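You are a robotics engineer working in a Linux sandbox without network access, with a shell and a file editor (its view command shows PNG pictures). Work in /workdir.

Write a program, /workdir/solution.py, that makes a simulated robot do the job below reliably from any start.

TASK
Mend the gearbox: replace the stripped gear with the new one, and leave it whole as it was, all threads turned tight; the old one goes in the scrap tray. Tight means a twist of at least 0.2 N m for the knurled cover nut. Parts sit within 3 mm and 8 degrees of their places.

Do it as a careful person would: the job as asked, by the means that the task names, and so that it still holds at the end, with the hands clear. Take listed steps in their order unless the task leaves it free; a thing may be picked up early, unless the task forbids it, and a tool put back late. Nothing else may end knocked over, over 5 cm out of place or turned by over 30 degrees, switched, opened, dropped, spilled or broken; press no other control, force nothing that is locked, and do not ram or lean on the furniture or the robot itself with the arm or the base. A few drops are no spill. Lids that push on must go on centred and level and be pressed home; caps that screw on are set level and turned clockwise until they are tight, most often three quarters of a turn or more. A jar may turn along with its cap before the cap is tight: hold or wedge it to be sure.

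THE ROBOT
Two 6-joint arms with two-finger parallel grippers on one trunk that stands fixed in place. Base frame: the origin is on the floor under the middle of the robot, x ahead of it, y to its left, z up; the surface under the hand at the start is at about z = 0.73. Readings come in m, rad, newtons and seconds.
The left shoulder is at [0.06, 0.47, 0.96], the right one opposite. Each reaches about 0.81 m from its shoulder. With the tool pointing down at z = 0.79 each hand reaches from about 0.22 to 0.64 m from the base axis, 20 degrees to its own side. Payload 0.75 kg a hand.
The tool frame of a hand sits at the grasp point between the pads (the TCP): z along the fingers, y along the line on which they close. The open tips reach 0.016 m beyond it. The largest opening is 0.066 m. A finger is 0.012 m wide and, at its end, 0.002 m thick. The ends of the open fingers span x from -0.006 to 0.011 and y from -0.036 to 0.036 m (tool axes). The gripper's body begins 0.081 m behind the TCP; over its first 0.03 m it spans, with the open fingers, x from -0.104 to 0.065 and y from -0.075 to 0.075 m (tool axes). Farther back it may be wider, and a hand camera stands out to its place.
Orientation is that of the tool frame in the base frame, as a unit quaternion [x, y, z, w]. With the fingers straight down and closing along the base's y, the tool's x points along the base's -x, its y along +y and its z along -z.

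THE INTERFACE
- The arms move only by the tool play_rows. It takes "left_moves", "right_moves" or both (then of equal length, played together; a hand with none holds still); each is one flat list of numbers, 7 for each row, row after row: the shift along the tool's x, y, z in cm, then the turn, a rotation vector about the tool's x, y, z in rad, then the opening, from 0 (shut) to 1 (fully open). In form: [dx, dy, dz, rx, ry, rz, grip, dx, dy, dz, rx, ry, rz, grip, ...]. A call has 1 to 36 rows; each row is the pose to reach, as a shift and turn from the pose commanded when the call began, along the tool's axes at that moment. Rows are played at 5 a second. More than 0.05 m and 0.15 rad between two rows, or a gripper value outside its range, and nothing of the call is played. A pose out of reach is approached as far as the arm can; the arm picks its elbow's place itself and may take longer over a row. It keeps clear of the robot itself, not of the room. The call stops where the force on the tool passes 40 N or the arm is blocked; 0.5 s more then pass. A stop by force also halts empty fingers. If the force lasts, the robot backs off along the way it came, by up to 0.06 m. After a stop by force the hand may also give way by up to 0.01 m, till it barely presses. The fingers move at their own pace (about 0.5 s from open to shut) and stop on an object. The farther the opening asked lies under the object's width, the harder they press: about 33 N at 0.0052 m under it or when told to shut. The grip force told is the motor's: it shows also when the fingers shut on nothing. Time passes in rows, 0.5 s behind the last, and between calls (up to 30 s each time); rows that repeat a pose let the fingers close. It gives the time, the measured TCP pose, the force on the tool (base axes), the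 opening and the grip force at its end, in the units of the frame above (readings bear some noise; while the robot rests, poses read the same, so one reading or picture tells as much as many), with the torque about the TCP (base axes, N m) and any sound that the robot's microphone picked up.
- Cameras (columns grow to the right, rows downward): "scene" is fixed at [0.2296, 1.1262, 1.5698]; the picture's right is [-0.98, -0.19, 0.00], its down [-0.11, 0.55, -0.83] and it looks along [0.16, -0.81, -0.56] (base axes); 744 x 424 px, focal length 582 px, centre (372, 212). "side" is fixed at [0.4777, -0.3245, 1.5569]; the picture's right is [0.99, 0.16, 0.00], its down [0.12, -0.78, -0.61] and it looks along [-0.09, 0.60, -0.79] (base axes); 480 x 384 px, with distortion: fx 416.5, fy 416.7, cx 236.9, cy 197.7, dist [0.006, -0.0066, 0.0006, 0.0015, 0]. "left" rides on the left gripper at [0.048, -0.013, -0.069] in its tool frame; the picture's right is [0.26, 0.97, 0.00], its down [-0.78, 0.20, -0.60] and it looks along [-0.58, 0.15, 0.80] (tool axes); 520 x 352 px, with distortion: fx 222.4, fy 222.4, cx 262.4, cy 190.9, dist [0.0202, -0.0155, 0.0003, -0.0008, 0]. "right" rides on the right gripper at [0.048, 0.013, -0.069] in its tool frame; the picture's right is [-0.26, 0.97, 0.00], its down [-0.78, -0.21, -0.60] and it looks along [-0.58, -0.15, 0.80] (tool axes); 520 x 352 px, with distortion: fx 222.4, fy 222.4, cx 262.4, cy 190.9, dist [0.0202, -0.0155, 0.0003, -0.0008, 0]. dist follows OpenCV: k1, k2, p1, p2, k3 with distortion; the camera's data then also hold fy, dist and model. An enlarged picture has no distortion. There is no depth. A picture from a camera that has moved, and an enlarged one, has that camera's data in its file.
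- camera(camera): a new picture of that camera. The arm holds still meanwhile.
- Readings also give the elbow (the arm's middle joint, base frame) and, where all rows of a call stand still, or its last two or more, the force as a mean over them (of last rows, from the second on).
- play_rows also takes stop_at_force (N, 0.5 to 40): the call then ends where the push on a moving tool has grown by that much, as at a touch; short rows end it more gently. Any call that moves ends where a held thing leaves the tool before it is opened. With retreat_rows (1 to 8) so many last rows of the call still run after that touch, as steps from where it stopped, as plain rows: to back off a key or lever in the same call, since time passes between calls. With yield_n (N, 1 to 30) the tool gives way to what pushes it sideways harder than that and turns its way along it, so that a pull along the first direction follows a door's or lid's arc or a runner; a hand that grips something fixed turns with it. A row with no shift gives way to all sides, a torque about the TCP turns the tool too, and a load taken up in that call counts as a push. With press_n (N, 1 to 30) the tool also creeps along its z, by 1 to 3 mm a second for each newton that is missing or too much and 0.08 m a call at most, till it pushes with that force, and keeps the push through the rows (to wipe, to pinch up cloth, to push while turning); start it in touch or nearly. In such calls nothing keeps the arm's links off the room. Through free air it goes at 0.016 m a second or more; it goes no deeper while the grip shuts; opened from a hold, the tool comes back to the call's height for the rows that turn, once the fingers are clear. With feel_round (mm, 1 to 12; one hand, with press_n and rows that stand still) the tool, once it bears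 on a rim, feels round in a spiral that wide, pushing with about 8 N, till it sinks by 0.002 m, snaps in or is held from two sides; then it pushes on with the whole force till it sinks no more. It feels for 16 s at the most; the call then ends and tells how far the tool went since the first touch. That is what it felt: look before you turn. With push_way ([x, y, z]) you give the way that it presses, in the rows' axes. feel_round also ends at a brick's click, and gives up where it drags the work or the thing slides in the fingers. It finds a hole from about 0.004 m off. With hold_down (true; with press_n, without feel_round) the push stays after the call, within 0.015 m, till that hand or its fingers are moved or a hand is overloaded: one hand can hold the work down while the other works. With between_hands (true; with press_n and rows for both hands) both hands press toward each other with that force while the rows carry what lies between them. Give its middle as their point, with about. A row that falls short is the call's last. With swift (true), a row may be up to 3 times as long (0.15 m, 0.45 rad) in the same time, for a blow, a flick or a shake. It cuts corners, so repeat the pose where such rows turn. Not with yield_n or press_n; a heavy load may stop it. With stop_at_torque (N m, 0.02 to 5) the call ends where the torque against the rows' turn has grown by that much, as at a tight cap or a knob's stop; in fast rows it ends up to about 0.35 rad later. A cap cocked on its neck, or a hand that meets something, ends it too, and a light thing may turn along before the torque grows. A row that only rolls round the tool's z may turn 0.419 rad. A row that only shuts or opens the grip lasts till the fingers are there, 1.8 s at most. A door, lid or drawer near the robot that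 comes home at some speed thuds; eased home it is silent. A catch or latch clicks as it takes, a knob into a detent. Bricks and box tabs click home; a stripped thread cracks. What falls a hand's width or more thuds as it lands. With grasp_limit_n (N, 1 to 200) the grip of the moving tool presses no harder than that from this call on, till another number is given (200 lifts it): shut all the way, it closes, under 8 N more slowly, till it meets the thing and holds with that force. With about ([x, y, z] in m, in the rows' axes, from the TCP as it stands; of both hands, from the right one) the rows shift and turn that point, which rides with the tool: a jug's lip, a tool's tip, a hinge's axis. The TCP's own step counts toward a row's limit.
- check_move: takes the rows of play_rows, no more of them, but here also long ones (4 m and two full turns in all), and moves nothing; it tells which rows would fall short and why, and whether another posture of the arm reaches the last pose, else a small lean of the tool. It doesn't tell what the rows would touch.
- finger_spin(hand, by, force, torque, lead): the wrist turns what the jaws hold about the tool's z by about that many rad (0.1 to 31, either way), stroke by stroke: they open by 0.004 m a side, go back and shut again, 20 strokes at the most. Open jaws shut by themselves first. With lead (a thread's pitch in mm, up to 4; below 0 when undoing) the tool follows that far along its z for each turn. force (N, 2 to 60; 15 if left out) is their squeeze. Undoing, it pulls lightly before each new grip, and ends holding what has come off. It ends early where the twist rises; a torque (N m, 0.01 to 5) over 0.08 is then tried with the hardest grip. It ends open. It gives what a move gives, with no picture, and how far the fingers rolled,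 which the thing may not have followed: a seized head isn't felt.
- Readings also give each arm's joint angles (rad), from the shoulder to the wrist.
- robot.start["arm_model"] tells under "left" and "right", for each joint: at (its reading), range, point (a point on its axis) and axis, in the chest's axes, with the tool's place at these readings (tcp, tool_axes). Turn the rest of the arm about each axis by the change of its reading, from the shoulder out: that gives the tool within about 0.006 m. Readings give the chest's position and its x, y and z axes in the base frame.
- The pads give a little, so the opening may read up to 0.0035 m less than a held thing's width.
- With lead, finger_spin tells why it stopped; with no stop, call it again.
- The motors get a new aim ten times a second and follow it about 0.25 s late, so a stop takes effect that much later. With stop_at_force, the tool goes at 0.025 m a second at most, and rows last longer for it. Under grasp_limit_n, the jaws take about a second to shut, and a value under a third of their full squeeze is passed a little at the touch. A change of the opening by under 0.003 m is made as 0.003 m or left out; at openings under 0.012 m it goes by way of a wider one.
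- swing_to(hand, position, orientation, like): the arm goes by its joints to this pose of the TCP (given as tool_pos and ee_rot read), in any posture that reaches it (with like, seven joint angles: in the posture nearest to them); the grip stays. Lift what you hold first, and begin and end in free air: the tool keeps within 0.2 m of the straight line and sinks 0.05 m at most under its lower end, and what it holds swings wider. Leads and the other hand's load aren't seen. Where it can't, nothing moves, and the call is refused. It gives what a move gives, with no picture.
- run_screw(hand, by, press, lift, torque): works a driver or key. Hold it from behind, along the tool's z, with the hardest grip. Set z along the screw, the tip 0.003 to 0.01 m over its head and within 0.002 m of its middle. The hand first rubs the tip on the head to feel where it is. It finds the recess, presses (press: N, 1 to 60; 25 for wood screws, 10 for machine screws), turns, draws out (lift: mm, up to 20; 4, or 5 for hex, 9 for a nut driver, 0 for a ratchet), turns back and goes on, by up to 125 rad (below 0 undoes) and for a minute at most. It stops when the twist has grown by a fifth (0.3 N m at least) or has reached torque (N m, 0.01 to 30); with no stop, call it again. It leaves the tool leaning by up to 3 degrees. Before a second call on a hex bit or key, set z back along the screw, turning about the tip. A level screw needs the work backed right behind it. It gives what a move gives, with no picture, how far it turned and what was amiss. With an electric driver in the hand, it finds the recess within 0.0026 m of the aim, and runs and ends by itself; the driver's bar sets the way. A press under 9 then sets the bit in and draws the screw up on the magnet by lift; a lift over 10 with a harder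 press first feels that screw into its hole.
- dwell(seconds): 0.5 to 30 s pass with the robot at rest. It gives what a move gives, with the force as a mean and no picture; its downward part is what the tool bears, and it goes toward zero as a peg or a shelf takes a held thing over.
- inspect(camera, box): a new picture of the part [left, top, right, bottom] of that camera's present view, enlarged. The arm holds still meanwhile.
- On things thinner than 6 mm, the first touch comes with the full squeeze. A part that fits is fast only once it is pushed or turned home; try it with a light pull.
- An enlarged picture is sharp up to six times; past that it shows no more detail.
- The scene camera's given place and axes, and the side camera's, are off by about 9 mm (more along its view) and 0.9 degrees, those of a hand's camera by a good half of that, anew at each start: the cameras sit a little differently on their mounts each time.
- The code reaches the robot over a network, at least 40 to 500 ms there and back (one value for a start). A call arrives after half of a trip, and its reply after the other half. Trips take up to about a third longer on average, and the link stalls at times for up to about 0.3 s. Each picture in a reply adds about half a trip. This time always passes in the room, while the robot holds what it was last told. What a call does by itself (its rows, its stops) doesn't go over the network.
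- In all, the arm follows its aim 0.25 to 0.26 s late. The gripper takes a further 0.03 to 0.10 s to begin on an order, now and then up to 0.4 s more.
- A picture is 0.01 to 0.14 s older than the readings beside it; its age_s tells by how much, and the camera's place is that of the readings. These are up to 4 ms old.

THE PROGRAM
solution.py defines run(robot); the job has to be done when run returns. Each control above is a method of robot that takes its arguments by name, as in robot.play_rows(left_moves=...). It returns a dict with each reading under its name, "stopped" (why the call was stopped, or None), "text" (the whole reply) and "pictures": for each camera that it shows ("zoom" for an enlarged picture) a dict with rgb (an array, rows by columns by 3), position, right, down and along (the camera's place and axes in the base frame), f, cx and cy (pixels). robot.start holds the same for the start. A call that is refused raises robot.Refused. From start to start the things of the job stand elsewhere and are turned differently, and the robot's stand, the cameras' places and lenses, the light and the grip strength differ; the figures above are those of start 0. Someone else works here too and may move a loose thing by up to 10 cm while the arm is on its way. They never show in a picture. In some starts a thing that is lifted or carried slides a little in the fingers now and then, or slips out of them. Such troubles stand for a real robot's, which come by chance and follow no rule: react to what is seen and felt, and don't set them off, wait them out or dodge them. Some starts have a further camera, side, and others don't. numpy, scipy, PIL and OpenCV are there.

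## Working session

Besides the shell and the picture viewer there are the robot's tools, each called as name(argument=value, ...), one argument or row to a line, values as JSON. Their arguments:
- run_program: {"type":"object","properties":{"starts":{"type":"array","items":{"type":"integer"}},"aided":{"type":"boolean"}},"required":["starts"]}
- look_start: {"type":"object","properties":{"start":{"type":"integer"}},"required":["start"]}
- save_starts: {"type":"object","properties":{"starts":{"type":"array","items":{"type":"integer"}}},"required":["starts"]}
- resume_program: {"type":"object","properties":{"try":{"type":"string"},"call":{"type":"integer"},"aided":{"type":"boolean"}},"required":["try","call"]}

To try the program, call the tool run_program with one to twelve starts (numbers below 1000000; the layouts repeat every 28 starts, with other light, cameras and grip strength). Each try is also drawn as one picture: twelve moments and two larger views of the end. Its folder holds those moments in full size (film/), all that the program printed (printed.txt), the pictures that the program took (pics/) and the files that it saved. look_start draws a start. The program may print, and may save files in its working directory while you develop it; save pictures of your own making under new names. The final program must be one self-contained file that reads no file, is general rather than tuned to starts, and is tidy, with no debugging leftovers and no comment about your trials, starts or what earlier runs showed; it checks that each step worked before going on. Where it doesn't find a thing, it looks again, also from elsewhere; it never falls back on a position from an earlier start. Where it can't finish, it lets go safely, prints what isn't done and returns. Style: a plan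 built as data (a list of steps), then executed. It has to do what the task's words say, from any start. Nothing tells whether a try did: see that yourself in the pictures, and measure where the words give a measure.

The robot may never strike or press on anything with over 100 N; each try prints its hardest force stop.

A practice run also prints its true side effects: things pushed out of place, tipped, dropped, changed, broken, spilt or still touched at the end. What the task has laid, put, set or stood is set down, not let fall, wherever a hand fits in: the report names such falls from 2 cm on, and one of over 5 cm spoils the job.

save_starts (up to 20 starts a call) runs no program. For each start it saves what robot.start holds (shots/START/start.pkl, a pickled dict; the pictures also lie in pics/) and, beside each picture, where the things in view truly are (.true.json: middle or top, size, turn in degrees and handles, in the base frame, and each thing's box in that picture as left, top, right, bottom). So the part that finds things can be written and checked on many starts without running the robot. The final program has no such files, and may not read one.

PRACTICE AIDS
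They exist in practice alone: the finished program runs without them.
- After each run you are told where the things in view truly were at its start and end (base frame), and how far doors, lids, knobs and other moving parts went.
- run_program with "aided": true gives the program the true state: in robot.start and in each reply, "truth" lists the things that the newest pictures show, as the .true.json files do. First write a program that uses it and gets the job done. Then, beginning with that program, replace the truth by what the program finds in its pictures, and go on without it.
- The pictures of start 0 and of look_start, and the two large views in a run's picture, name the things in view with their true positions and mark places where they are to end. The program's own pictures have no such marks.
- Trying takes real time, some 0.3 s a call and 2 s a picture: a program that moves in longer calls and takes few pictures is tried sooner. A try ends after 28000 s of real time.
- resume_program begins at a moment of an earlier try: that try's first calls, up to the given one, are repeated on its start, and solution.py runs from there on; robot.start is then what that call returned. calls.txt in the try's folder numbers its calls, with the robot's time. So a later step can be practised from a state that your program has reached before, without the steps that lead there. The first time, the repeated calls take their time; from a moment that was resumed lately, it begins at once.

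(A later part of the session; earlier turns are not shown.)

```bash
cd /workdir && cat src/f_things.py src/g_bench.py
```

```text
# ---------------------------------------------------------------- the things, and how they are spotted from afar

TILTS = np.array([0, 10, -10, 20, -20, 28, -28, 36, -36]) * DEG


@dataclass
class Cue:
    """An outline with more of a colour inside than outside; with power 2, also the other way round.

    A slope of that colour counts where it is more than grain times the usual one.
    """
    colour: tuple
    power: int = 1
    grain: float = 5

    def edges(self, view, grid):
        """The colour's slope on this level grid, as complex numbers of length 1 at most, and where it is seen."""
        pixels = view.project(grid)
        seen = view.shows(pixels)
        tint = cv2.GaussianBlur(view.tint(self.colour), (0, 0), 0.8)
        tint = cv2.GaussianBlur(view.sample(tint, pixels), (0, 0), 0.8)
        slope = (cv2.Sobel(tint, cv2.CV_32F, 1, 0) + 1j * cv2.Sobel(tint, cv2.CV_32F, 0, 1)) / 8
        grain = self.grain * max(8e-4, np.median(np.abs(slope[seen]))) if seen.any() else 1
        strength = np.abs(slope) ** 2 / (np.abs(slope) ** 2 + grain ** 2)
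        return seen * strength * np.exp(1j * self.power * np.angle(slope)), seen

    def field(self, views, grid):
        """The mean of its edges in these views, as a picture with two channels."""
        edges, seen = zip(*(self.edges(view, grid) for view in views))
        mean = sum(edges) / np.maximum(sum(seen), 1)
        return cv2.GaussianBlur(np.dstack([mean.real, mean.imag]).astype(np.float32), (0, 0), 1.2)

    def stencil(self, points, normals, pad):
        """What its field is like round an outline, whose points (in cells) and normals are complex numbers."""
        stencil, inward = np.zeros((2 * pad + 1, 2 * pad + 1, 2), np.float32), (-normals) ** self.power / len(points)
        cells = np.round(np.c_[points.imag, points.real]).astype(int) + pad
        np.add.at(stencil, tuple(cells.T), np.c_[inward.real, inward.imag])
        return stencil


RED, BLUE, TAN, LIGHT = Cue((1, -0.5, -0.5)), Cue((-1, 0, 1)), Cue((1, 0, -1)), Cue((0.2, 0.2, 0.2))
CONTRAST, TAN_RIM, FAINTLY_DARK = Cue(LIGHT.colour, 2), Cue(TAN.colour, 2, 2), Cue((-1, -1, -1), 1, 2)
GLASSY = Cue((-1, 1, 0.5), 1, 2)


@dataclass(eq=False)
class Thing:
    """Sizes are in mm. Its outline, at the height level, stands out by its cues.

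    A fit of its shape has to score more than enough. With silhouette, the shape is only the outline of the first
    cue's colour. It also fits fairly well when shifted lengthwise by one of the lookalikes.
    """
    name: str
    size: tuple
    level: float = 0
    cues: tuple = ()
    shape: Shape = None
    silhouette: bool = False
    enough: float = 0.45
    lookalikes: tuple = ()
    pose: np.ndarray = None

    @property
    def round(self):
        return self.size[0] == self.size[1]

    @property
    def turns(self):
        """The turns about its axis that a fit starts from."""
        if self.round:
            return wrap(np.arange(0, self.shape.period - 1e-6, 3 * DEG), self.shape.period)
        return wrap(np.arange(0, 180, 6) * DEG, np.pi) if self.silhouette else np.array([0, -4, 4, -8, 8, -12, 12]) * DEG

    def distance(self, points):
        """How far these points lie from it."""
        local, half = apply(inv(self.pose), points), np.array(self.size) * MM / 2
        beyond = np.maximum(np.abs(local - (0, 0, half[2])) - half, 0)
        if self.round:
            return np.hypot(np.maximum(np.hypot(local[..., 0], local[..., 1]) - half[0], 0), beyond[..., 2])
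        return np.linalg.norm(beyond, axis=-1)

    def spot(self, views, centre, reach, height=0, under=()):
        """Its likeliest poses at this height, within reach (m) of centre and under these points, with scores up to 1."""
        cell = np.clip(self.size[0] / 20, 1.5, 4) * MM
        pad = int(np.hypot(*self.size[:2]) / 2 * MM / cell) + 2
        steps = np.arange(-int(reach / cell) - pad, int(reach / cell) + pad + 1) * cell
        xs, ys = np.meshgrid(centre[0] + steps, centre[1] + steps)
        grid = np.dstack([xs, ys, 0 * xs + BOARD_Z + (height + self.level) * MM])
        fields = [cue.field(views, grid) for cue in self.cues]
        rim, (a, b) = Shape(), np.array(self.size[:2]) / 2
        rim.rim(circle(a - 1) if self.round else rectangle(a, b), 0, one_sided=True, step=1)
        yaws, scores = [0] if self.round else np.linspace(0, np.pi, int(1.6 * pad), endpoint=False), []
        for yaw in yaws:
            points, normals = (rim.edges[:, k:k + 2] @ (1, 1j) * np.exp(1j * yaw) for k in (0, 6))
            score = np.mean([cv2.matchTemplate(field, cue.stencil(points / cell, normals, pad), cv2.TM_CCORR)
                             for cue, field in zip(self.cues, fields)], 0)
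            for x, y, _ in under:
                local = (xs - x + 1j * (ys - y))[pad:-pad, pad:-pad] * np.exp(-1j * yaw) / MM
                score *= (np.abs(local.real) < a - 20) & (np.abs(local.imag) < b - 20)
            scores.append(score)
        best, which = np.max(scores, 0), np.argmax(scores, 0)
        peaks = sorted(np.argwhere(best >= cv2.dilate(best, np.ones((pad, pad)))), key=lambda at: -best[tuple(at)])
        return [(flat(xs[0, j + pad], ys[i + pad, 0], BOARD_Z + height * MM, yaws[which[i, j]]), best[i, j])
                for i, j in peaks[:20]]


@dataclass(eq=False)
class Part(Thing):
    """A part of the gearbox. It is held at the height hold, where it is width wide, with the force squeeze.

    On the housing it sits at shaft, with its foot at the height seat; on its way down it may catch at the gates.
    Its place is 'seat', 'shaft' (on it, but not home), 'board', 'tray', 'hand', or None while that is not known.
    """
    slot: str = 'middle'
    hold: float = 24.4
    width: float = 14
    squeeze: float = 12
    shaft: float = 0
    seat: float = 37
    gates: tuple = (MIDDLE_TIP, TEETH_TOP)
    clear: bool = False
    place: str = 'seat'
    grip: np.ndarray = None

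    @property
    def spins(self):
        """The turns about its axis that make no difference to where it is."""
        return np.array([flat(yaw=a) for a in (np.arange(12) * 30 * DEG if self.round else [0])])

    @property
    def grasps(self):
        """The poses of the tool that hold it, in its own frame."""
        return np.array([pose(down(yaw) @ turn([0, a, 0]), (self.hold + 5 * abs(np.sin(a))) * MM * UP) @ flat(*-PAD)
                         for a in TILTS for yaw in ([0] if self.round else [0, np.pi])])


def gearbox_parts():
    gear = dict(size=(51, 51, 26), level=8)
    return [Part('nut', (26, 26, 15), 15, (RED,), nut_shape(),
                 slot='nut', hold=10.5, width=26, squeeze=HARDEST, seat=78, gates=(MIDDLE_TIP,)),
            Part('cover', (148, 38, 8), 8, (GLASSY,), cover_shape(), enough=0.42, lookalikes=(-SHAFT_X, SHAFT_X),
                 slot='cover', hold=6.5, width=38, seat=64, gates=(MIDDLE_TIP, SIDE_TIP), clear=True),
            Part('output gear', (51, 51, 26), 17.5, (BLUE,), output_gear_shape(),
                 slot='output', shaft=SHAFT_X, gates=(SIDE_TIP, TEETH_TOP)),
            Part('stripped gear', **gear, cues=(TAN,), shape=middle_gear_shape(), enough=0.38),
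            Part('new gear', **gear, cues=(LIGHT,), shape=middle_gear_shape(), place='board')]


# ---------------------------------------------------------------- knowing where things are

ON_HOUSING = ('seat', 'shaft')
WORK_MIDDLE, WORK_REACH = (0.40, 0.05), 0.45
ROUGHLY = 0.035
TRUNK_FRONT, NEAREST = 0.17, 0.29


class Bench:
    """The hands and the things on the board: where they are, and how to get about between them."""

    def __init__(self, robot):
        self.hands = [Hand(robot, side) for side in ('left', 'right')]
        self.parts = {part.name: part for part in gearbox_parts()}
        self.board = Thing('board', (640, 320, 0), -2, (TAN_RIM, FAINTLY_DARK))
        self.behind = Thing('things behind the board', (900, 200, 300))
        self.tray = Thing('scrap tray', (85, 110, 22), 12, (RED,), tray_shape(), silhouette=True, enough=0.6)
        self.housing = Thing('housing', (152, 70, 87), 36, (CONTRAST,), enough=0.47)
        self.pinion = Thing('motor pinion', (27, 27, 26), shape=motor_pinion_shape())
        self.missing, self.unknown, self.absences = set(), [], []

    @property
    def holder(self):
        return next((hand for hand in self.hands if hand.load), None)

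    @property
    def mounted(self):
        return [part for part in self.parts.values() if part.place in ON_HOUSING]

    def obstacles(self, but=()):
        things = [self.housing, self.tray, self.behind, *self.unknown]
        things += [part for part in self.parts.values() if part.place == 'board']
        return [thing for thing in things if thing.pose is not None and thing not in but]

    def on_shaft(self, part, height, yaw=0.0):
        return self.housing.pose @ flat(part.shaft * MM, 0, height * MM, yaw)

    def on_seat(self, part):
        return self.on_shaft(part, NUT_HOME if part.slot == 'nut' else part.seat)

    def height(self, T):
        return (T[2, 3] - BOARD_Z) / MM

    def travel(self, hand, goal):
        """Take the hand to goal, up and over what stands between, once the other one is out of its way."""
        for other in self.hands:
            if other is not hand and aside(other.tool, other.home) > 0.04:
                self.cross(other, other.home)
        self.cross(hand, goal)

    def cross(self, hand, goal):
        start, load = hand.tool, hand.load
        points = apply(load.grip, load.shape.points) if load else np.array([(0, y, 0.017) for y in (-0.04, 0.04)])
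        hang = max(-(points @ T[2, :3]).min() + 0.03 * (np.pi - tilt(T)) for T in (start, goal))
        width = max(np.linalg.norm(points[:, :2], axis=1).max(), 0.06) + 0.015
        track = np.linspace(start[:3, 3], goal[:3, 3], 30) * (1, 1, 0) + BOARD_Z * UP
        tops = [thing.size[2] for thing in self.obstacles([self.behind]) if thing.distance(track).min() < width]
        level = BOARD_Z + (max(tops + [10]) + 13) * MM + hang
        if aside(start, goal) > 5 * MM or apart(start, goal)[1] > 0.15:
            if start[2, 3] < level - 4 * MM:
                hand.go(flat(z=level - start[2, 3]) @ start, 0.015, free=False)
            if goal[2, 3] < level - 4 * MM:
                hand.go(flat(z=level - goal[2, 3]) @ goal, 0.03)
        hand.go(goal, 0.03)

    def find(self, hand, thing, reach, guess, turns=None):
        """The pose of a thing within reach (m) of guess, or None."""
        self.housing.shape = housing_shape(tuple(part.slot for part in self.mounted))
        return hand.look(thing, levelled(guess), reach, turns)

    def note(self, thing, T):
        """Note where a thing is now. It keeps its ends, and the housing takes its parts along."""
        last = thing.pose
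        if last is not None and not thing.round and abs(wrap(heading(T) - heading(last))) > np.pi / 2:
            T = T @ flat(yaw=np.pi)
        thing.pose = T
        for part in self.mounted if thing is self.housing else ():
            part.pose = self.on_seat(part) if last is None else T @ inv(last) @ part.pose

    def see(self, hand, thing, reach):
        """Look for a thing within reach (m) of where it was, and note where it is now."""
        T = self.find(hand, thing, reach, thing.pose)
        if T is not None:
            self.note(thing, T)
        return T is not None

    def expect(self, hand, thing, reach=ROUGHLY):
        """As see, for a thing that has to be there."""
        if not self.see(hand, thing, reach):
            self.missing.add(thing)
            self.absences.append((thing, thing.pose))
            raise Trouble(f'the {thing.name} is not where it was')

    def overhead(self, hand, x, y, height, yaw):
        """A pose of the hand over this point; close to the trunk, it stays farther out and looks back."""
        back = np.clip(NEAREST - x, 0, 0.1)
        return hand.within_reach(pose(turn([0, 4 * back, 0]) @ down(yaw), (max(x, NEAREST), y, BOARD_Z + height)))

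    def look_closer(self, thing):
        """Look at a thing from near by with the nearer hand, and give that hand."""
        hand = min(self.hands, key=lambda hand: np.linalg.norm(thing.pose[:3, 3] - hand.pivots[1]))
        way = thing.pose[:3, 3] - hand.pivots[1]
        hand.jaws(OPEN)
        self.travel(hand, self.overhead(hand, *thing.pose[:2, 3], 0.16, np.arctan2(way[1], way[0])))
        self.expect(hand, thing)
        return hand

    def vantages(self, hand):
        """Poses from which the hand sees its side of the board."""
        return [pose(turn([0, -pitch, 0]) @ down(0), (0.27, y * hand.outward, 1.01))
                for y in (0.15, 0.01, 0.33) for pitch in (0.1, 0.45)]

    def stations(self):
        """The hands and poses to search from, beginning over the place where a missing thing was."""
        last = next((thing.pose[:2, 3] for thing in self.missing if thing.pose is not None), None)
        side = 1 if last is None else last[1]
        hands = sorted(self.hands, key=lambda hand: -hand.outward * side)
        if last is not None:
            yield hands[0], self.overhead(hands[0], last[0] - 0.09, last[1], 0.25, 0)
        yield from ((hand, T) for k in (0, 2, 4) for hand in hands for T in self.vantages(hand)[k:k + 2])

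    def search(self):
        """Look over the board from one place after another till nothing is missing."""
        for hand, vantage in self.stations():
            hand.jaws(OPEN)
            self.travel(hand, vantage)
            view = hand.view()
            for thing in self.obstacles([self.behind, self.tray, *self.unknown, *self.missing]):
                view.block(apply(thing.pose, np.vstack([thing.shape.points, thing.shape.points * (1, 1, 0)])))
            DBG('wide', hand, view, None, flat(), 0)
            for thing in sorted(self.missing, key=lambda thing: -thing.size[0]):
                if self.recognise(hand, view, thing):
                    self.missing.remove(thing)
                    if isinstance(thing, Part):
                        thing.place = 'board'
            if not self.missing:
                return
        self.absences.clear()
        raise Trouble('not found: ' + ', '.join(thing.name for thing in self.missing))

    def off_board(self, T):
        return 0 if self.board.pose is None else self.board.distance(np.r_[T[:2, 3], BOARD_Z])

    def can_stand(self, thing, T):
        """Whether a missing thing can be at T: by the board, within no other, and not looked for there twice in vain."""
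        free = all(other.distance(np.r_[T[:2, 3], BOARD_Z]) > 0 for other in self.obstacles(self.missing))
        in_vain = sum(other is thing and aside(T, place) < 0.02 for other, place in self.absences)
        return free and in_vain < 2 and self.off_board(T) < 0.06

    def recognise(self, hand, view, thing):
        """Try the likeliest places of a thing in a wide view, each with a closer look."""
        guesses, turns, last = thing.spot([view], WORK_MIDDLE, WORK_REACH), None, thing.pose
        if last is not None:
            guesses.sort(key=lambda guess: 0.5 * aside(guess[0], last) + 3 * self.off_board(guess[0]) - guess[1])
        if thing is self.housing:
            nut, turns = self.parts['nut'], np.arange(0, np.pi, 5 * DEG)
            if nut.place in ON_HOUSING:
                guesses = nut.spot([view], WORK_MIDDLE, WORK_REACH, NUT_HOME)[:3] + guesses[:2]
        guesses = [flat(*T[:2, 3], BOARD_Z, heading(T)) for T, score in guesses if score > 0.25]
        for guess in [T for T in guesses if self.can_stand(thing, T)][:6]:
            T = self.find(hand, thing, 0.025, guess, turns)
            view.eye = hand.eye
            if T is not None and self.can_stand(thing, T):
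                if view.shows(view.project(apply(T, thing.shape.points))[None]).mean() > 0.55:
                    self.note(thing, T)
                    return True
        return False

    def square_up(self):
        """Correct the nearer hand's heading, so that the housing is in the same place from near and from afar."""
        hand = self.look_closer(self.housing)
        near = self.housing.pose
        self.travel(hand, min(self.vantages(hand)[::2], key=lambda T: abs(aside(T, near) - 0.2)))
        if self.see(hand, self.housing, ROUGHLY):
            seen, true = ((T - hand.tool)[:2, 3] @ (1, 1j) for T in (self.housing.pose, near))
            hand.lean = turn([0, 0, np.angle(true / seen)]) @ hand.lean
        return hand

    def find_board(self):
        """Find the outline of the board, on which the housing, the tray and the new gear stand."""
        hand, views = self.square_up(), []
        for vantage in self.vantages(hand):
            self.travel(hand, vantage)
            self.see(hand, self.housing, ROUGHLY)
            views.append(hand.view())
            DBG('board', hand, views[-1], None, flat(), 0)
        under = [thing.pose[:3, 3] for thing in self.obstacles([self.behind])]
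        T, score = self.board.spot(views, self.housing.pose[:2, 3], 0.16, under=under)[0]
        P('  fit boards', f'q={score:.2f}', show(T))
        if score < 0.1:
            raise Trouble('not found: the board')
        self.board.pose = T @ flat(yaw=np.pi * (T[0, 1] < 0))
        self.behind.pose = self.board.pose @ flat(y=0.33)

    def over_housing(self, part):
        """Bring the better placed hand over the part's shaft, its camera looking across the housing."""
        above = self.on_shaft(part, 125)[:3, 3]
        tools = np.array([pose(down(heading(self.housing.pose) + a), above) for a in (np.pi / 2, -np.pi / 2)])
        hand = max(self.hands, key=lambda hand: hand.slack(tools)[0][0])
        hand.jaws(OPEN)
        self.travel(hand, tools[np.abs(hand.slack(tools)[1]).argmin()])
        return hand

    def tell_ends_apart(self):
        """With the cover off, turn the housing's frame so that the blue output gear is at its front end."""
        hand = self.over_housing(self.parts['nut'])
        self.expect(hand, self.housing)
        ring = np.c_[circle(16), np.full(48, 55)] * MM
        rings = np.array([apply(self.housing.pose @ flat(x * MM), ring) for x in (SHAFT_X, -SHAFT_X)])
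        view = hand.view(np.vstack(rings), 5 * MM)
        pixels = view.project(rings)
        tints = np.ma.array(view.sample(view.tint(BLUE.colour), pixels), mask=~view.shows(pixels))
        front, back = np.ma.median(tints, 1).filled(np.nan)
        P('blueness', front, back)
        if not abs(front - back) > 0.25:
            raise Trouble('the output gear does not stand out by its colour')
        if back > front:
            for thing in (self.housing, self.parts['cover']):
                thing.pose = thing.pose @ flat(yaw=np.pi)
            for part in self.mounted:
                part.pose = self.on_seat(part)

    def find_on_shaft(self, hand, part):
        """With the hand over the housing: whether the part is on its shaft, and if so, how far down."""
        self.expect(hand, self.housing)
        yaw = heading(inv(self.housing.pose) @ part.pose)
        heights = (NUT_HOME, 75, part.seat) if part.slot == 'nut' else (part.seat, part.gates[-1])
        T = hand.sight(part, [self.on_shaft(part, height, yaw) for height in heights], 3 * MM, 2 * MM, 0.03)
        if T is None or aside(T, self.on_shaft(part, 0)) > 3 * MM:
            part.place = None
            return False
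        part.pose, part.place = T, 'seat' if self.height(T) < part.seat + 2.5 else 'shaft'
        return True

    def find_dropped(self, part):
        """Whether a part that got lost over its shaft or over the tray lies there."""
        if aside(part.pose, self.on_shaft(part, 0)) < 0.05:
            return self.find_on_shaft(self.over_housing(part), part)
        if aside(part.pose, self.tray.pose) < 0.07 and all(other.place != 'tray' for other in self.parts.values()):
            T = self.find(self.look_closer(self.tray), part, ROUGHLY, raised(self.tray.pose, TRAY_FLOOR))
            if T is not None and aside(T, self.tray.pose) < 0.045:
                part.pose, part.place = T, 'tray'
                return True
        return False
```

```bash
cd /workdir && cat src/a_geometry.py src/b_shape.py src/c_parts.py src/d_view.py
```

```text
from dataclasses import dataclass
from functools import lru_cache

import cv2
import numpy as np
from scipy.optimize import least_squares
from scipy.spatial.transform import Rotation

MM = 1e-3
DEG = np.pi / 180
UP = np.array([0.0, 0.0, 1.0])


class Trouble(Exception):
    """A step did not work."""


# ---------------------------------------------------------------- poses (4 x 4 matrices)

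def turn(vector):
    return cv2.Rodrigues(np.array(vector, float))[0]


def turn_vector(R):
    return Rotation.from_matrix(R).as_rotvec()


def pose(R=None, p=(0, 0, 0)):
    T = np.eye(4)
    T[:3, 3] = p
    if R is not None:
        T[:3, :3] = R
    return T


def flat(x=0.0, y=0.0, z=0.0, yaw=0.0):
    return pose(turn([0, 0, yaw]), (x, y, z))


def raised(T, mm):
    return flat(z=mm * MM) @ T


def inv(T):
    return pose(T[:3, :3].T, -T[:3, :3].T @ T[:3, 3])


def apply(T, points):
    return np.asarray(points) @ T[:3, :3].T + T[:3, 3]


def down(yaw):
    """Fingers straight down; the hand's camera looks along yaw."""
    return turn([0, 0, yaw]) @ np.diag([-1.0, 1.0, -1.0])


def heading(T):
    return np.arctan2(T[1, 0], T[0, 0])


def tilt(T):
    return np.arccos(np.clip(T[2, 2], -1, 1))


def levelled(T):
    return flat(*T[:3, 3], heading(T))


def wrap(angle, period=2 * np.pi):
    return (angle + period / 2) % period - period / 2


def apart(A, B):
    """Distance and angle between two poses."""
    return np.linalg.norm(A[:3, 3] - B[:3, 3]), np.linalg.norm(turn_vector(A[:3, :3].T @ B[:3, :3]))


def aside(A, B):
    return np.linalg.norm(A[:2, 3] - B[:2, 3])


# ---------------------------------------------------------------- edge models (built in mm, kept in m)

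def circle(radius, centre=(0, 0), count=None):
    angles = np.linspace(0, 2 * np.pi, count or int(np.clip(radius * 6, 16, 48)), endpoint=False)
    return radius * np.c_[np.cos(angles), np.sin(angles)] + centre


def rectangle(a, b, centre=(0, 0), corner=0):
    outline = []
    for k, (i, j) in enumerate(((1, 1), (-1, 1), (-1, -1), (1, -1))):
        angles = (k + np.linspace(0, 1, 5 if corner else 1)) * np.pi / 2
        outline.append(corner * np.c_[np.cos(angles), np.sin(angles)] + (i * (a - corner), j * (b - corner)))
    return np.vstack(outline) + centre


def toothed(count, flank, phase=0.0):
    """A gear's outline; flank lists (radius, half width) from a tooth's root to its tip."""
    radii, widths = np.array(flank, float).T
    angles = np.r_[-widths / radii, (widths / radii)[::-1]]
    angles = (angles + phase + np.arange(count)[:, None] * 2 * np.pi / count).ravel()
    return np.tile(np.r_[radii, radii[::-1]], count)[:, None] * np.c_[np.cos(angles), np.sin(angles)]


class Shape:
    """Sample points on a thing's edges, and upright solids that can hide them."""

    def __init__(self, period=2 * np.pi):
        self.period = period
        self.edges = np.zeros((0, 10))
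        self.posts = np.zeros((0, 4))
        self.solids = []

    @property
    def points(self):
        return self.edges[:, :3]

    @property
    def middle(self):
        return (self.points.min(0) + self.points.max(0)) / 2

    def line(self, a, b, facing=(0, 0, 0), step=1.5, weight=1.0):
        a, b = np.array(a, float), np.array(b, float)
        length = np.linalg.norm(b - a)
        count = max(1, round(length / step))
        points = a + (np.arange(count)[:, None] + 0.5) / count * (b - a)
        rest = [*(b - a) / length, *facing, weight * min(1, length / count)]
        self.edges = np.vstack([self.edges, np.c_[points * MM, np.tile(rest, (count, 1))]])

    def rim(self, outline, z, one_sided=False, **options):
        for a, b in zip(outline, np.roll(outline, -1, 0)):
            dx, dy = (b - a) / np.linalg.norm(b - a)
            self.line([*a, z], [*b, z], (dy, -dx, 0) if one_sided else (0, 0, 0), **options)

    def solid(self, outline, foot, top):
        low = outline.min(0) - 1
        mask = np.zeros(np.ceil((outline.max(0) + 1 - low) * 5).astype(int)[::-1], np.uint8)
        cv2.fillPoly(mask, [np.round((outline - low) * 80).astype(np.int32)], 1, shift=4)
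        self.solids.append((cv2.erode(mask, np.ones((5, 5), np.uint8)) > 0, low * MM, foot * MM, top * MM))

    def prism(self, outline, foot, top, **options):
        self.rim(outline, top, **options)
        self.rim(outline, foot, one_sided=True, **options)
        self.solid(outline, foot, top)

    def post(self, radius, foot, top, centre=(0, 0)):
        """The two sides of an upright cylinder, wherever it is seen from."""
        heights = np.arange(foot + 0.7, top - 0.5, 1.2)
        self.posts = np.vstack([self.posts, [np.array([*centre, z, radius]) * MM for z in heights]])

    def samples(self, eye):
        centres, radii = self.posts[:, :3], self.posts[:, 3:]
        towards = eye[:2] - centres[:, :2]
        bearing = np.arctan2(towards[:, 1], towards[:, 0])
        spread = np.arccos(np.minimum(radii[:, 0] / np.linalg.norm(towards, axis=1), 1))
        sides = [centres + radii * np.c_[np.cos(a), np.sin(a), 0 * a] for a in (bearing - spread, bearing + spread)]
        sides = np.c_[np.vstack(sides), np.tile([0, 0, 1, 0, 0, 0, 1], (2 * len(radii), 1))]
        return np.vstack([self.edges, sides])

    def hides(self, points, eye):
        hidden, rays = np.zeros(len(points), bool), eye - points
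        rise = np.where(np.abs(rays[:, 2]) < 1e-6, 1e-6, rays[:, 2])
        for mask, low, foot, top in self.solids:
            a, b = (foot + 2e-4 - points[:, 2]) / rise, (top - 2e-4 - points[:, 2]) / rise
            enter, leave = np.maximum(np.minimum(a, b), 0.002), np.minimum(np.maximum(a, b), 1)
            k = np.nonzero((leave > enter) & ~hidden)[0]
            along = enter[k, None] + (leave - enter)[k, None] * np.linspace(0, 1, 9)
            cells = np.round((points[k, None, :2] + along[..., None] * rays[k, None, :2] - low) * 5000).astype(int)
            cells = np.clip(cells, 0, np.array(mask.shape[::-1]) - 1)
            hidden[k] = mask[cells[..., 1], cells[..., 0]].any(1)
        return hidden


# ---------------------------------------------------------------- the parts (mm, from each one's foot)

BOARD_Z, TRAY_FLOOR = 0.742, 4
SHAFT_X, SIDE_TIP, MIDDLE_TIP = 36.15, 70.4, 82.4
TEETH_TOP, NUT_HOME, PITCH = 45, 72, 1.0
PAD = np.array([2.5, 0, 11]) * MM
WHEEL_FLANK = [(21.62, 1.57), (23, 1.6), (24.3, 1.24), (25.82, 0.44)]
PINION_FLANK = [(9.6, 1.55), (11, 1.56), (12.3, 1.21), (13.74, 0.42)]
FINGER_HULLS = [
    [(8.1, 0, 16.5), (-1.7, 0, 16.1), (8.1, 1.6, 16.5), (-1.7, 1.6, 16.1),
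     (19, 6, -40), (19, 27, -40), (-25, 6.5, -50), (-25, 30, -50)],
    [(19, 5.5, -40), (19, 30, -40), (25, 7, -46), (25, 33, -46), (29, 7, -52), (29, 35, -52),
     (29, 7.5, -59), (29, 37, -59), (22, 8, -62), (22, 37, -62), (-20, 7, -52), (-20, 33, -52)]]


def finger_shape(gap):
    shape = Shape()
    for side in (-1, 1):
        for a, b, weight in (((8.1, 0.06, 16.45), (-1.7, -0.06, 16.1), 2),
                             ((8.1, 0.06, 16.45), (8.1, 1.63, 16.45), 2),
                             ((-1.7, -0.06, 16.1), (-17.8, 4.43, -28.63), 2),
                             ((8.1, 1.63, 16.45), (15.9, 18.9, -22.31), 2),
                             ((8.1, 0.06, 16.45), (14.3, 3.55, -15.85), 0.6),
                             ((1.9, 1.85, -1.4), (-8.4, 4.73, -30.3), 1),
                             ((1.9, 1.85, -1.4), (6.03, 4.16, -23.08), 1)):
            ends = (np.array([a, b]) + (0, gap / 2, 0)) * (1, side, 1)
            shape.line(*ends, step=0.7, weight=weight)
    return shape


def hub(shape, foot, top, centre=(0, 0)):
    shape.rim(circle(7.05, centre), top)
    shape.post(7.05, foot, top, centre)
    shape.solid(circle(7.05, centre), foot, top)


@lru_cache(None)
def housing_shape(mounted):
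    """The housing, with those parts on it that are named in mounted."""
    shape = Shape()
    shape.rim(rectangle(76, 35), 36)
    for side in (-1, 1):
        wall = rectangle(4.6, 19.85, (side * 69.6, 0))
        shape.prism(wall, 36, 63.6)
        for corner in wall:
            shape.line([*corner, 37], [*corner, 63])
    hub(shape, 46, 63.1, (-SHAFT_X, 0))
    shape.solid(circle(13.7, (-SHAFT_X, 0)), 37, 45)
    for name, x, wheel in (('middle', 0, 37), ('output', SHAFT_X, 46.5)):
        if name in mounted:
            shape.solid(circle(25, (x, 0)), wheel, wheel + 8)
            hub(shape, 56, 63, (x, 0))
        else:
            shape.rim(circle(6, (x, 0)), 37)
            shape.post(3, 38, 64, (x, 0))
    if 'cover' in mounted:
        shape.rim(rectangle(74.1, 19, corner=5), 72)
        shape.rim(rectangle(74.1, 19, corner=5), 64, one_sided=True)
        for side in (-1, 1):
            shape.rim(circle(3.6, (side * SHAFT_X, 0)), 72)
    else:
        for x, top in ((-SHAFT_X, SIDE_TIP), (0, MIDDLE_TIP), (SHAFT_X, SIDE_TIP)):
            shape.rim(circle(1.92, (x, 0)), top)
            shape.post(3, 64, top - 1.5, (x, 0))
            shape.solid(circle(3, (x, 0)), 36, top - 1.2)
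    if 'nut' in mounted:
        shape.solid(circle(13), 77, 92)
    return shape


@lru_cache(None)
def nut_shape():
    shape = Shape(15 * DEG)
    shape.prism(circle(1, count=48) * np.tile([13, 12.3], 24)[:, None], 5, 15, step=0.85)
    shape.rim(circle(3.35), 15)
    return shape


@lru_cache(None)
def motor_pinion_shape():
    shape = Shape(30 * DEG)
    shape.prism(toothed(12, PINION_FLANK), 0, 8)
    hub(shape, 8, 26)
    shape.solid(circle(3), 26, 33)
    return shape


@lru_cache(None)
def cover_shape():
    """Its ends count most: they alone tell one of its holes from the next."""
    shape = Shape(np.pi)
    for z, weight in ((8, 1), (0, 0.5)):
        shape.rim(rectangle(74.1, 19, corner=5), z, weight=weight / 2)
        for x in (-SHAFT_X, 0, SHAFT_X):
            shape.rim(circle(3.6, (x, 0)), z, weight=weight * 1.4)
    shape.edges[np.abs(shape.points[:, 0]) > 70 * MM, 9] *= 3
    return shape


@lru_cache(None)
def tray_shape():
    """Only its silhouette: the rim on the far side and the foot on the near side."""
    shape = Shape(np.pi)
    shape.rim(rectangle(42, 54.5, corner=8)[::-1], 21, one_sided=True)
    shape.rim(rectangle(40, 52.5, corner=8), 0.5, one_sided=True)
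    return shape


@lru_cache(None)
def middle_gear_shape():
    shape = Shape(30 * DEG)
    shape.prism(toothed(24, WHEEL_FLANK), 0, 8)
    shape.prism(toothed(12, PINION_FLANK, 7.5 * DEG), 8, 18)
    hub(shape, 18, 26)
    shape.rim(circle(3.15), 26)
    return shape


@lru_cache(None)
def output_gear_shape():
    shape = Shape(15 * DEG)
    shape.prism(toothed(24, WHEEL_FLANK), 9.6, 17.45)
    hub(shape, 17.5, 26)
    shape.rim(circle(3.15), 26)
    return shape


# ---------------------------------------------------------------- fitting edge models to a picture

def camera_pose(picture):
    axes = np.c_[picture['right'], picture['down'], picture['along']]
    return pose(Rotation.from_matrix(axes).as_matrix(), picture['position'])


class View:
    """A picture without distortion, taken from the pose eye."""

    def __init__(self, picture, eye):
        self.rgb, self.eye, self.f = picture['rgb'], eye, picture['f']
        self.centre = np.array([picture['cx'], picture['cy']]) - 0.5
        self.size = np.array(self.rgb.shape[1::-1])
        self.blocked = np.zeros(self.rgb.shape[:2], np.uint8)
        self.trace(np.sqrt(self.rgb.astype(np.float32) + 12) * 20)

    def tint(self, colour):
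        return np.log(self.rgb + np.float32(20)) @ np.float32(colour)

    def trace_only(self, colour):
        """Keep only the outlines of what has this colour."""
        self.trace(np.dstack([40 * np.clip(self.tint(colour), 0.25, 0.6)] * 3))

    def trace(self, image):
        self.image = cv2.GaussianBlur(image, (0, 0), 0.8)
        smooth = cv2.GaussianBlur(self.image, (0, 0), 0.8)
        gx, gy = cv2.Sobel(smooth, cv2.CV_32F, 1, 0) / 8, cv2.Sobel(smooth, cv2.CV_32F, 0, 1) / 8
        a, b = (gx * gx - gy * gy).mean(2), (2 * gx * gy).mean(2)
        slope, way = np.sqrt(np.hypot(a, b)), np.arctan2(b, a) / 2
        grid = np.dstack(np.meshgrid(*map(np.arange, self.size)))
        beside = [self.sample(slope, grid + k * np.dstack([np.cos(way), np.sin(way)])) for k in (-1, 1)]
        self.noise = max(0.25, float(np.median(slope)))
        ridge = (slope >= np.maximum(*beside)) * np.clip((slope / self.noise - 1.5) / 4, 0, 1)
        self.ridges = np.dstack([ridge * np.cos(2 * way), ridge * np.sin(2 * way)]).astype(np.float32)

    @staticmethod
    def sample(image, pixels):
        return cv2.remap(image, pixels.astype(np.float32), None, cv2.INTER_LINEAR, borderMode=cv2.BORDER_REPLICATE)

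    def project(self, points):
        local = apply(inv(self.eye), points)
        return self.centre + self.f * local[..., :2] / np.maximum(local[..., 2:], 1e-3)

    def on_plane(self, pixel, z):
        ray = self.eye[:3, :3] @ np.r_[pixel - self.centre, self.f]
        return self.eye[:3, 3] + ray * (z - self.eye[2, 3]) / ray[2]

    def block(self, points, margin=7):
        """Leave out the part of the picture that lies within the outline of these points."""
        outline = cv2.convexHull(np.clip(self.project(points), -3e3, 3e3).astype(np.int32))
        cv2.fillConvexPoly(self.blocked, outline, 1)
        cv2.polylines(self.blocked, [outline], True, 1, margin)

    def shows(self, pixels):
        return (pixels > 2).all(2) & (pixels < self.size - 3).all(2) & (self.sample(self.blocked, pixels) == 0)

    def shown(self, shape, T):
        """The edge samples in sight: points, pixels, normals in the picture, pixels per metre, weights."""
        eye = apply(inv(T), self.eye[:3, 3])
        edges = shape.samples(eye)
        rays = eye - edges[:, :3]
        rays /= np.linalg.norm(rays, axis=1)[:, None]
        local = apply(inv(self.eye) @ T, edges[:, :3])
        pixels = self.project(apply(T, edges[:, :3]))
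        good = (local[:, 2] > 0.02) & (pixels > 3).all(1) & (pixels < self.size - 4).all(1)
        good &= ~edges[:, 6:9].any(1) | ((edges[:, 6:9] * rays).sum(1) > 0.08)
        good &= np.abs((edges[:, 3:6] * rays).sum(1)) < 0.985
        k = np.nonzero(good)[0]
        k = k[self.blocked[pixels[k, 1].astype(int), pixels[k, 0].astype(int)] == 0]
        k = k[~shape.hides(edges[k, :3], eye)]
        local, ways = local[k], edges[k, 3:6] @ (self.eye[:3, :3].T @ T[:3, :3]).T
        tangents = ways[:, :2] * local[:, 2:] - local[:, :2] * ways[:, 2:]
        normals = tangents[:, ::-1] * (-1, 1) / (np.linalg.norm(tangents, axis=1)[:, None] + 1e-12)
        gains = np.c_[normals, -(normals * local[:, :2]).sum(1) / local[:, 2]] * self.f / local[:, 2:]
        return apply(T, edges[k, :3]), pixels[k], normals, gains @ self.eye[:3, :3].T, edges[k, 9]

    def seek(self, pixels, normals, reach):
        """How far along its normal each sample's edge lies in the picture, and how clear it is."""
        steps = np.arange(-reach - 1.5, reach + 1.6, 0.5)
        tangents = normals[:, ::-1] * (1, -1)
        lanes = [self.sample(self.image, (pixels + k * tangents)[:, None] + steps[:, None] * normals[:, None])
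                 for k in (-1, 0, 1)]
        profile = sum(lanes) / 3
        across = np.sqrt(((profile[:, 2:] - profile[:, :-2]) ** 2).mean(2))
        along = np.sqrt(((lanes[2] - lanes[0])[:, 2:-2] ** 2).mean(2)) / 2
        a, b, c = across[:, :-2], across[:, 1:-1], across[:, 2:]
        peak = (b >= a) & (b > c) & (along < 0.7 * b)
        offsets = np.where(peak, steps[2:-2] + 0.25 * (a - c) / np.minimum(a - 2 * b + c, -1e-6), 0)
        clarity = peak * np.clip((b / self.noise - 1.5) / 5, 0, 1)
        merit = clarity * np.sqrt(b / (b.max(1, keepdims=True) + 1e-6)) * np.exp(-0.5 * (offsets / (0.6 * reach)) ** 2)
        best = np.arange(len(pixels)), merit.argmax(1)
        return offsets[best], clarity[best]

    def refine(self, shape, T, doubt, reaches=(7, 5, 4, 3, 2, 2)):
        """The pose near T that fits best, and the share of its edges that the picture bears out.

        doubt is how far T may be off: sideways, in height, in tilt and in yaw.
        """
        prior, stiffness = T, np.diag(np.array(doubt, float)[[0, 0, 1, 2, 2, 3]] ** -2)
        for reach in reaches:
            points, pixels, normals, gains, weights = self.shown(shape, T)
            if weights.sum() < 20:
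                return T, 0.0
            offsets, clarity = self.seek(pixels, normals, reach)
            middle = apply(T, shape.middle)
            J = np.c_[gains, np.cross(points - middle, gains)]
            back = np.r_[apply(prior, shape.middle) - middle, turn_vector(prior[:3, :3] @ T[:3, :3].T)]
            x = np.zeros(6)
            for k in range(6):
                w = 0.3 * weights * clarity / (1 + ((offsets - J @ x) / max(0.5, reach / (2 + k))) ** 2)
                x = np.linalg.solve(J.T @ (w[:, None] * J) + stiffness, J.T @ (w * offsets) + stiffness @ back)
            R = turn(x[3:])
            T = pose(R, middle - R @ middle + x[:3]) @ T
        return T, float(np.average(clarity * np.exp(-0.5 * (offsets - J @ x) ** 2), weights=weights))

    def locate(self, shape, guesses, reach, doubt, keep=6):
        """Slide each guess about on its level by up to reach (m) and refine those that match best."""
        pixel = np.linalg.norm(apply(guesses[0], shape.middle) - self.eye[:3, 3]) / self.f
        step = max(2 * pixel, reach / 25)
        steps = np.arange(-int(reach / step) - 1, int(reach / step) + 2) * step
        shifts = np.array([(x, y, 0) for x in steps for y in steps])
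        ridges = cv2.GaussianBlur(self.ridges * (self.blocked == 0)[..., None], (0, 0), step / pixel)
        matches = []
        for T in guesses:
            points, _, normals, _, weights = self.shown(shape, T)
            if weights.sum() < 20:
                continue
            k = slice(None, None, 1 + len(points) // 250)
            doubled = np.c_[normals[:, 0] ** 2 - normals[:, 1] ** 2, 2 * normals.prod(1)] * weights[:, None]
            scores = np.tensordot(self.sample(ridges, self.project(points[k] + shifts[:, None])), doubled[k])
            peaks = np.nonzero(scores >= cv2.dilate(scores.reshape(len(steps), -1), np.ones((5, 5))).ravel())[0]
            matches += [(scores[i] / weights[k].sum(), flat(*shifts[i]) @ T)
                        for i in peaks[np.argsort(-scores[peaks])[:2]]]
        matches.sort(key=lambda match: -match[0])
        fits = [self.refine(shape, T, doubt) for T in [guesses[0]] + [T for _, T in matches[:keep]]]
        return max(fits, key=lambda fit: fit[1])
```

```bash
cd /workdir && cat src/y_dbg.py src/z_full.py src/x8.py sm.sh lg.sh hy.sh ed.py; cat mock.py | head -80
```

```text
import pickle, time, os
np.set_printoptions(precision=4,suppress=True,linewidth=200)
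LOG=[]; TXT=[]; SPY=[]
def P(*a):
    TXT.append(f'[{len(LOG)+OFFSET[0]}] '+' '.join(str(x) for x in a))
OFFSET=[0]
def draw(view,shape,T,sc=1.5):
    im=cv2.resize(view.rgb[:,:,::-1],None,fx=sc,fy=sc,interpolation=cv2.INTER_CUBIC)
    if shape is not None:
        for u in (view.shown(shape,T)[1]+.5)*sc-.5:
            cv2.circle(im,tuple(np.round(u*16).astype(int)),13,(0,255,0),-1,cv2.LINE_AA,4)
    return im
def DBG(tag,hand,view,shape,T,q):
    n=len(LOG)+OFFSET[0]
    cv2.imwrite(f'fit_{n:03d}_{tag.split()[0]}.jpg',draw(view,shape,T))
    LOG[-1][3].setdefault('fits',[]).append(dict(tag=tag,q=q,T=T,eye=view.eye,tool=hand.tool,gap=hand.gap,side=hand.side,read=hand.read,blocked=cv2.imencode('.png',view.blocked)[1]))
    P('  fit',tag,f'q={q:.2f}',show(T))
class Spy:
    def __init__(s,robot): s.r=robot; s.start=robot.start; s.Refused=robot.Refused; s.truth={t['name']:t for t in robot.start.get('truth') or []}
    def __getattr__(s,name):
        if name.startswith('__'): raise AttributeError(name)
        def call(**kw):
            o=getattr(s.r,name)(**kw)
            for t in o.get('truth') or []: s.truth[t['name']]=t
            LOG.append((name,kw,o,{})); s.last=o
            extra={k:v for k,v in o.items() if not k.startswith(('left_','right_','chest','text','pictures','truth','left joints allow','right joints allow')) and k!='t' and v is not None and 'of its own' not in k}
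            if extra: P('!!',extra)
            return o
        return call
def finish(robot):
    out=[]
    for name,kw,o,x in LOG:
        o=dict(o)
        if o.get('pictures'):
            o['pictures']={k:{**p,'rgb':cv2.imencode('.png',p['rgb'])[1]} for k,p in o['pictures'].items()}
        out.append((name,kw,o,x))
    pickle.dump(dict(start=robot.start,log=out,offset=OFFSET[0]),open('log.pkl','wb'))
    open('log.txt','w').write('\n'.join(TXT)+'\n')
class Pk(pickle.Pickler):
    def persistent_id(s,o):
        if isinstance(o,Spy): return 'robot'
        if isinstance(o,type) and globals().get(o.__name__) is o and o.__module__==Trouble.__module__: return 'class:'+o.__name__
class Upk(pickle.Unpickler):
    def persistent_load(s,i): return SPY[0] if i=='robot' else globals()[i[6:]]
def snap(name,state):
    n=len(LOG)+OFFSET[0]
    with open(f'snap_{name}.pkl','wb') as f: Pk(f).dump((n,state))
    P('SNAP',name,n)
def unsnap(path):
    n,state=Upk(open(path,'rb')).load(); OFFSET[0]=n
    return state
def run(robot):
    spy=Spy(robot); SPY.append(spy)
    try: work(spy)
    except Exception:
        import traceback; P(traceback.format_exc()); print(traceback.format_exc()[-600:])
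    finally: finish(robot)
def tp(t): return flat(t['centre'][0],t['centre'][1],t['foot_top_z'][0],np.radians(t['yaw']))
def show(T): return f'{np.round(T[:3,3]*1e3,1)} yaw {np.degrees(heading(T)):.1f} tilt {np.degrees(min(tilt(T),np.pi-tilt(T))):.1f}'
def TR(*names):
    for n,t in SPY[0].truth.items():
        if any(k in n for k in names): P('   truth',n,t.get('centre'),t.get('yaw'),t.get('tilt'),t.get('foot_top_z'))
_print=print
def print(*a): P('PRINT',*a); TR('gear','nut','scrap tray'); _print(f'[{len(LOG)+OFFSET[0]}]',*[str(x)[:110] for x in a])
def STEP(job,k,what):
    P('==== step',k,what,'t',getattr(SPY[0],'last',{}).get('t') if LOG else 0); snap(str(k),(job,k)); TR('housing')
def trace(cls,name,fmt):
    f=getattr(cls,name)
    def g(*a,**k):
        r=f(*a,**k); P(fmt(r,*a,**k)); return r
    setattr(cls,name,g)
def lean(h): return f'lean {np.round(turn_vector(h.lean)/DEG,1)} rise {h.rise*1e3:.1f}'
def gripstr(G): return f'{np.round(G[:3,3]*1e3,1)} tiltxy {np.round(np.degrees(np.arcsin(G[:2,2])),1)}'
trace(Hand,'carry',lambda r,h,T,*a,**k:f' carry z {(T[2,3]-BOARD_Z)*1e3:.1f} err {np.round((h.load.pose-T)[:3,3]*1e3,1)} tilt {tilt(h.load.pose)/DEG:.1f} gap {h.gap:.1f}')
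trace(Hand,'check_load',lambda r,h:f' grip {gripstr(h.load.grip)}')
trace(Hand,'look',lambda r,h,*a,**k:f'   {h.side} {lean(h)}')
trace(Hand,'true_up',lambda r,h,*a:f' flange {show(h.flange)}')
trace(Job,'close_on',lambda r,j,h,p,f:f' closed {h.gap:.1f} at {gripstr(inv(h.tool)@p.pose)}')
trace(Job,'best_grasp',lambda r,j,p,pl:f'GRASP {p.name} {r[0].side} {show(p.pose@r[1])}')
trace(Job,'best_stop',lambda r,j,h,pl:f'STOP {r[0]} {show(r[1])}')
trace(Hand,'twist',lambda r,h,c,s,a,*x,**k:f' twist {a} tz {r[h.side+"_ft_torque"][2]} bear {x[1:]} push {h.push} roll {h.q[5]:.2f} gap {h.gap:.1f}')
trace(Hand,'circle',lambda r,h,T,rad:f' CIRCLE {rad} z {(h.load.pose[2,3]-BOARD_Z)*1e3:.1f} err {np.round((h.tool-T)[:3,3]*1e3,1)}')
trace(Hand,'settle',lambda r,h,T,**k:f' settled {np.round((h.tool-T)[:3,3]*1e3,1)}')
trace(Job,'is_off',lambda r,j,h:f' off {r}')
def work(robot):
    if os.path.exists('/workdir/resume.txt') and robot.start['t']>0:
        job,k=unsnap(open('/workdir/resume.txt').read().strip()); execute(job,k)
    else: execute(Job(robot))
def work(robot):
    job,k=unsnap('/workdir/runs/023_start84/snap_6.pkl')
    part=Part('motor pinion',(27,27,26),8,(TAN,),motor_pinion_shape(),slot='pinion',shaft=-SHAFT_X)
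    part.pose=job.on_shaft(part,37)
    def lift(hand,part,rise):
        hand.twist(part.pose,hand.tool,1.2,0.1,bear=0)
        hand.jaws(25); hand.go(raised(hand.tool,50),0.012)
    job.lift=lift
    job.pick(part,job.hands[0],pose(down(0),(0,0,.0244))@flat(*-PAD))
    job.withdraw()
#!/bin/bash
# summary of a run
for d in /workdir/runs/$1_start*; do echo "== ${d##*_}: $(grep -c CIRCLE $d/log.txt) circles; $(grep 'felt' $d/log.txt | tail -1 | sed 's/  */ /g')"; grep "PRINT\|Error\|Trouble:" $d/log.txt | sed 's/PRINT //; s/Trouble: //' | cut -c1-${2:-90} | head -${3:-9}; done
#!/bin/bash
# lg.sh run from to [exclude-regex]
awk -F'[][]' -v a=$2 -v b=$3 '$2>=a && $2<=b' /workdir/runs/$1/log.txt | grep -v "${4:-truth\|lean\|SNAP}" | sed 's/  */ /g' | cut -c1-120
#!/bin/bash
# housing's turn and shift between the steps of a run
for d in /workdir/runs/$1_start*; do grep "truth gearbox housing" $d/log.txt | sed 's/.*housing //; s/[][,]//g' | awk -v n=${d##*start} '{if(NR==1){x=$1;y=$2;a=$4} X=$1;Y=$2;A=$4} END{printf "%s: %.0fmm %.0fdeg | ", n, 1000*sqrt((X-x)^2+(Y-y)^2), A-a}'; done; echo
def edit(p,*pairs):
    p='/workdir/src/'+p; s=open(p).read()
    for a,b in pairs:
        if isinstance(a,tuple):
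            i=s.index(a[0]); j=s.index(a[1],i) if a[1] else len(s); s=s[:i]+b+s[j:]
        else:
            assert s.count(a)==1,(p,a,s.count(a)); s=s.replace(a,b)
    open(p,'w').write(s)
import json,pickle,glob,time,sys
src=''.join(open(f).read() for f in sorted(glob.glob('/workdir/src/[a-i]_*.py')))
exec(src)
SAG_PER_REACH*=0; PLAY_PER_REACH*=0
def DBG(*a): pass
def P(*a): pass
def show(*a): pass
def STEP(*a): pass
class Fake:
    class Refused(Exception): pass
    def __init__(s,n):
        s.start=pickle.load(open(f'shots/{n}/start.pkl','rb')); s.arm={k:Arm(s,k) for k in('left','right')}
        s.cmd={k:a.read for k,a in s.arm.items()}; s.q={k:a.q for k,a in s.arm.items()}; s.gap={k:66 for k in s.arm}; s.held={k:None for k in s.arm}
        tr={}
        for f in glob.glob(f'shots/{n}/pics/*.true.json'):
            for t in json.load(open(f))['things']: tr[t['name']]=t
        tp=lambda t:flat(*t['centre'][:2],BOARD_Z,np.radians(t['yaw']))
        H=s.H=tp(tr['gearbox housing'])
        s.T={'housing':H,'new gear':tp(tr['new gear']),'scrap tray':tp(tr['scrap tray']) if 'scrap tray' in tr else flat(.36,-.08,BOARD_Z),'board':tp(tr['grey project board']) if 'grey project board' in tr else flat(.37,.17,BOARD_Z,-1.57),
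          'nut':H@flat(z=.072),'cover':H@flat(z=.064),'output gear':H@flat(.03615,0,.037),'stripped gear':H@flat(z=.037),'motor pinion':H@flat(-.03615,0,.037)}
        s.parts={p.name:p for p in gearbox_parts()}; s.calls=0; s.t=0; s.free=False; s.pics=0
    def play_rows(s,left_moves=None,right_moves=None,**o):
        k='left' if left_moves else 'right'; rows=np.reshape(left_moves or right_moves,(-1,7)); A=s.arm[k]; s.calls+=1; s.t+=len(rows)*.2+.8
        prev=base=s.cmd[k]; stopped=None; tz=0
        for r in rows:
            T=base@pose(turn(r[3:6]),r[:3]/100); d,a=apart(prev,T); v=turn_vector((inv(prev)@T)[:3,:3])
            if d>.05 or a>(0.419 if np.hypot(*v[:2])<.01 else .15): raise s.Refused(f'row {d} {a}')
            q=A.solve(T,s.q[k]); assert q is not None and (q>A.limits[:,0]).all() and (q<A.limits[:,1]).all(),('IK',k,q,T[:3,3])
            s.q[k]=q; prev=T
            if s.held[k] and s.held[k][0]=='nut' and not s.free:
                s.T['nut']=raised(s.T['nut'],-v[2]/2/np.pi); h=(s.T['nut'][2,3]-BOARD_Z)/MM
                if h>78: s.T['nut']=raised(s.T['nut'],78-h)
                if h<72:
                    s.T['nut']=raised(s.T['nut'],72-h); tz=.35
                    if 'stop_at_torque' in o: stopped='torque'; break
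        s.cmd[k]=T; real=T
        if s.held[k]:
            n,g=s.held[k]; p=s.parts[n]; W=T@g
            if n=='nut' and not s.free:
                if s.T['nut'][2,3]>BOARD_Z+.0779 and W[2,3]>s.T['nut'][2,3]+.002: s.free=True
                else: real=flat(z=s.T['nut'][2,3]-W[2,3])@T
            if n!='nut' or s.free:
                floor=BOARD_Z+MM*(p.seat if aside(W,s.H)<.045 else 4 if aside(W,s.T['scrap tray'])<.03 else 0)
                real=flat(z=max(0,floor-W[2,3]))@T; s.T[n]=real@g
        if rows[-1,6]>0:
            s.gap[k]=rows[-1,6]*66
            if s.held[k] and s.held[k][0]=='nut' and aside(s.T['nut'],s.H)<.004: s.free=False
            s.held[k]=None
        elif not s.held[k]:
            s.gap[k]=0
            for n,p in s.parts.items():
                if np.linalg.norm(apply(s.T[n],UP*p.hold*MM)-apply(T,PAD))<.006: s.held[k]=(n,inv(T)@s.T[n]); s.gap[k]=p.width-1
        q=A.solve(real,s.q[k]); Q=np.insert(q*A.mirror,2,0)
        return {'stopped':stopped,k+'_joint angles':Q,k+'_tool_pos':real[:3,3],k+'_grip_width':s.gap[k]*MM,k+'_ft_torque':[0,0,tz],k+'_force':[0,0,0]}
def sight(h,thing,guesses,reach,*a,**k):
    F.pics+=1; T=F.T[thing.name]
    return T if min(apart(T,g)[0] for g in guesses)<reach+.006 else None
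def view(h,*a,**k): F.pics+=1; return type('V',(),dict(shows=lambda s,p:np.ones(3),project=lambda s,p:p,block=lambda s,p:0))()
Hand.sight=sight; Hand.view=view; Hand.calibrate=lambda h:None
Thing.spot=lambda t,views,c,r,height=0,under=0:[(F.T[t.name],.9)]
PLAN[:]=[p for p in PLAN if p[1] is not Job.tell_ends_apart]
pk=Job.pick; sd=Job.set_down; mt=Job.mount
tl=lambda T:f'{(np.pi-tilt(T))/DEG:.0f}'.replace('0','',1) if np.pi-tilt(T)<.02 else f'/{(np.pi-tilt(T))/DEG:.0f}'
def pick(s,p,h,g): OUT.append(f'| {h.side[0].upper()}{tl(p.pose@g)} {p.name[:3]}'); pk(s,p,h,g)
def set_down(s,h,pl,T): OUT.append(f'>{"tray" if pl=="tray" else "(%.2f,%.2f)"%tuple(T[:2,3])}'); sd(s,h,pl,T)
def mount(s,h,T): OUT.append('>S'); mt(s,h,T)
Job.pick,Job.set_down,Job.mount=pick,set_down,mount
for n in map(int,sys.argv[1:]):
    F=Fake(n); OUT=[]; t0=time.time(); job=Job(F)
    for h in job.hands: h.sag*=0; h.play*=0; h.aim=h.read
    try: execute(job)
    except AssertionError as e: print(e,[h.q for h in job.hands])
    print(n,F.calls,F.pics,round(F.t),f'{time.time()-t0:.0f}s',' '.join(OUT))
```

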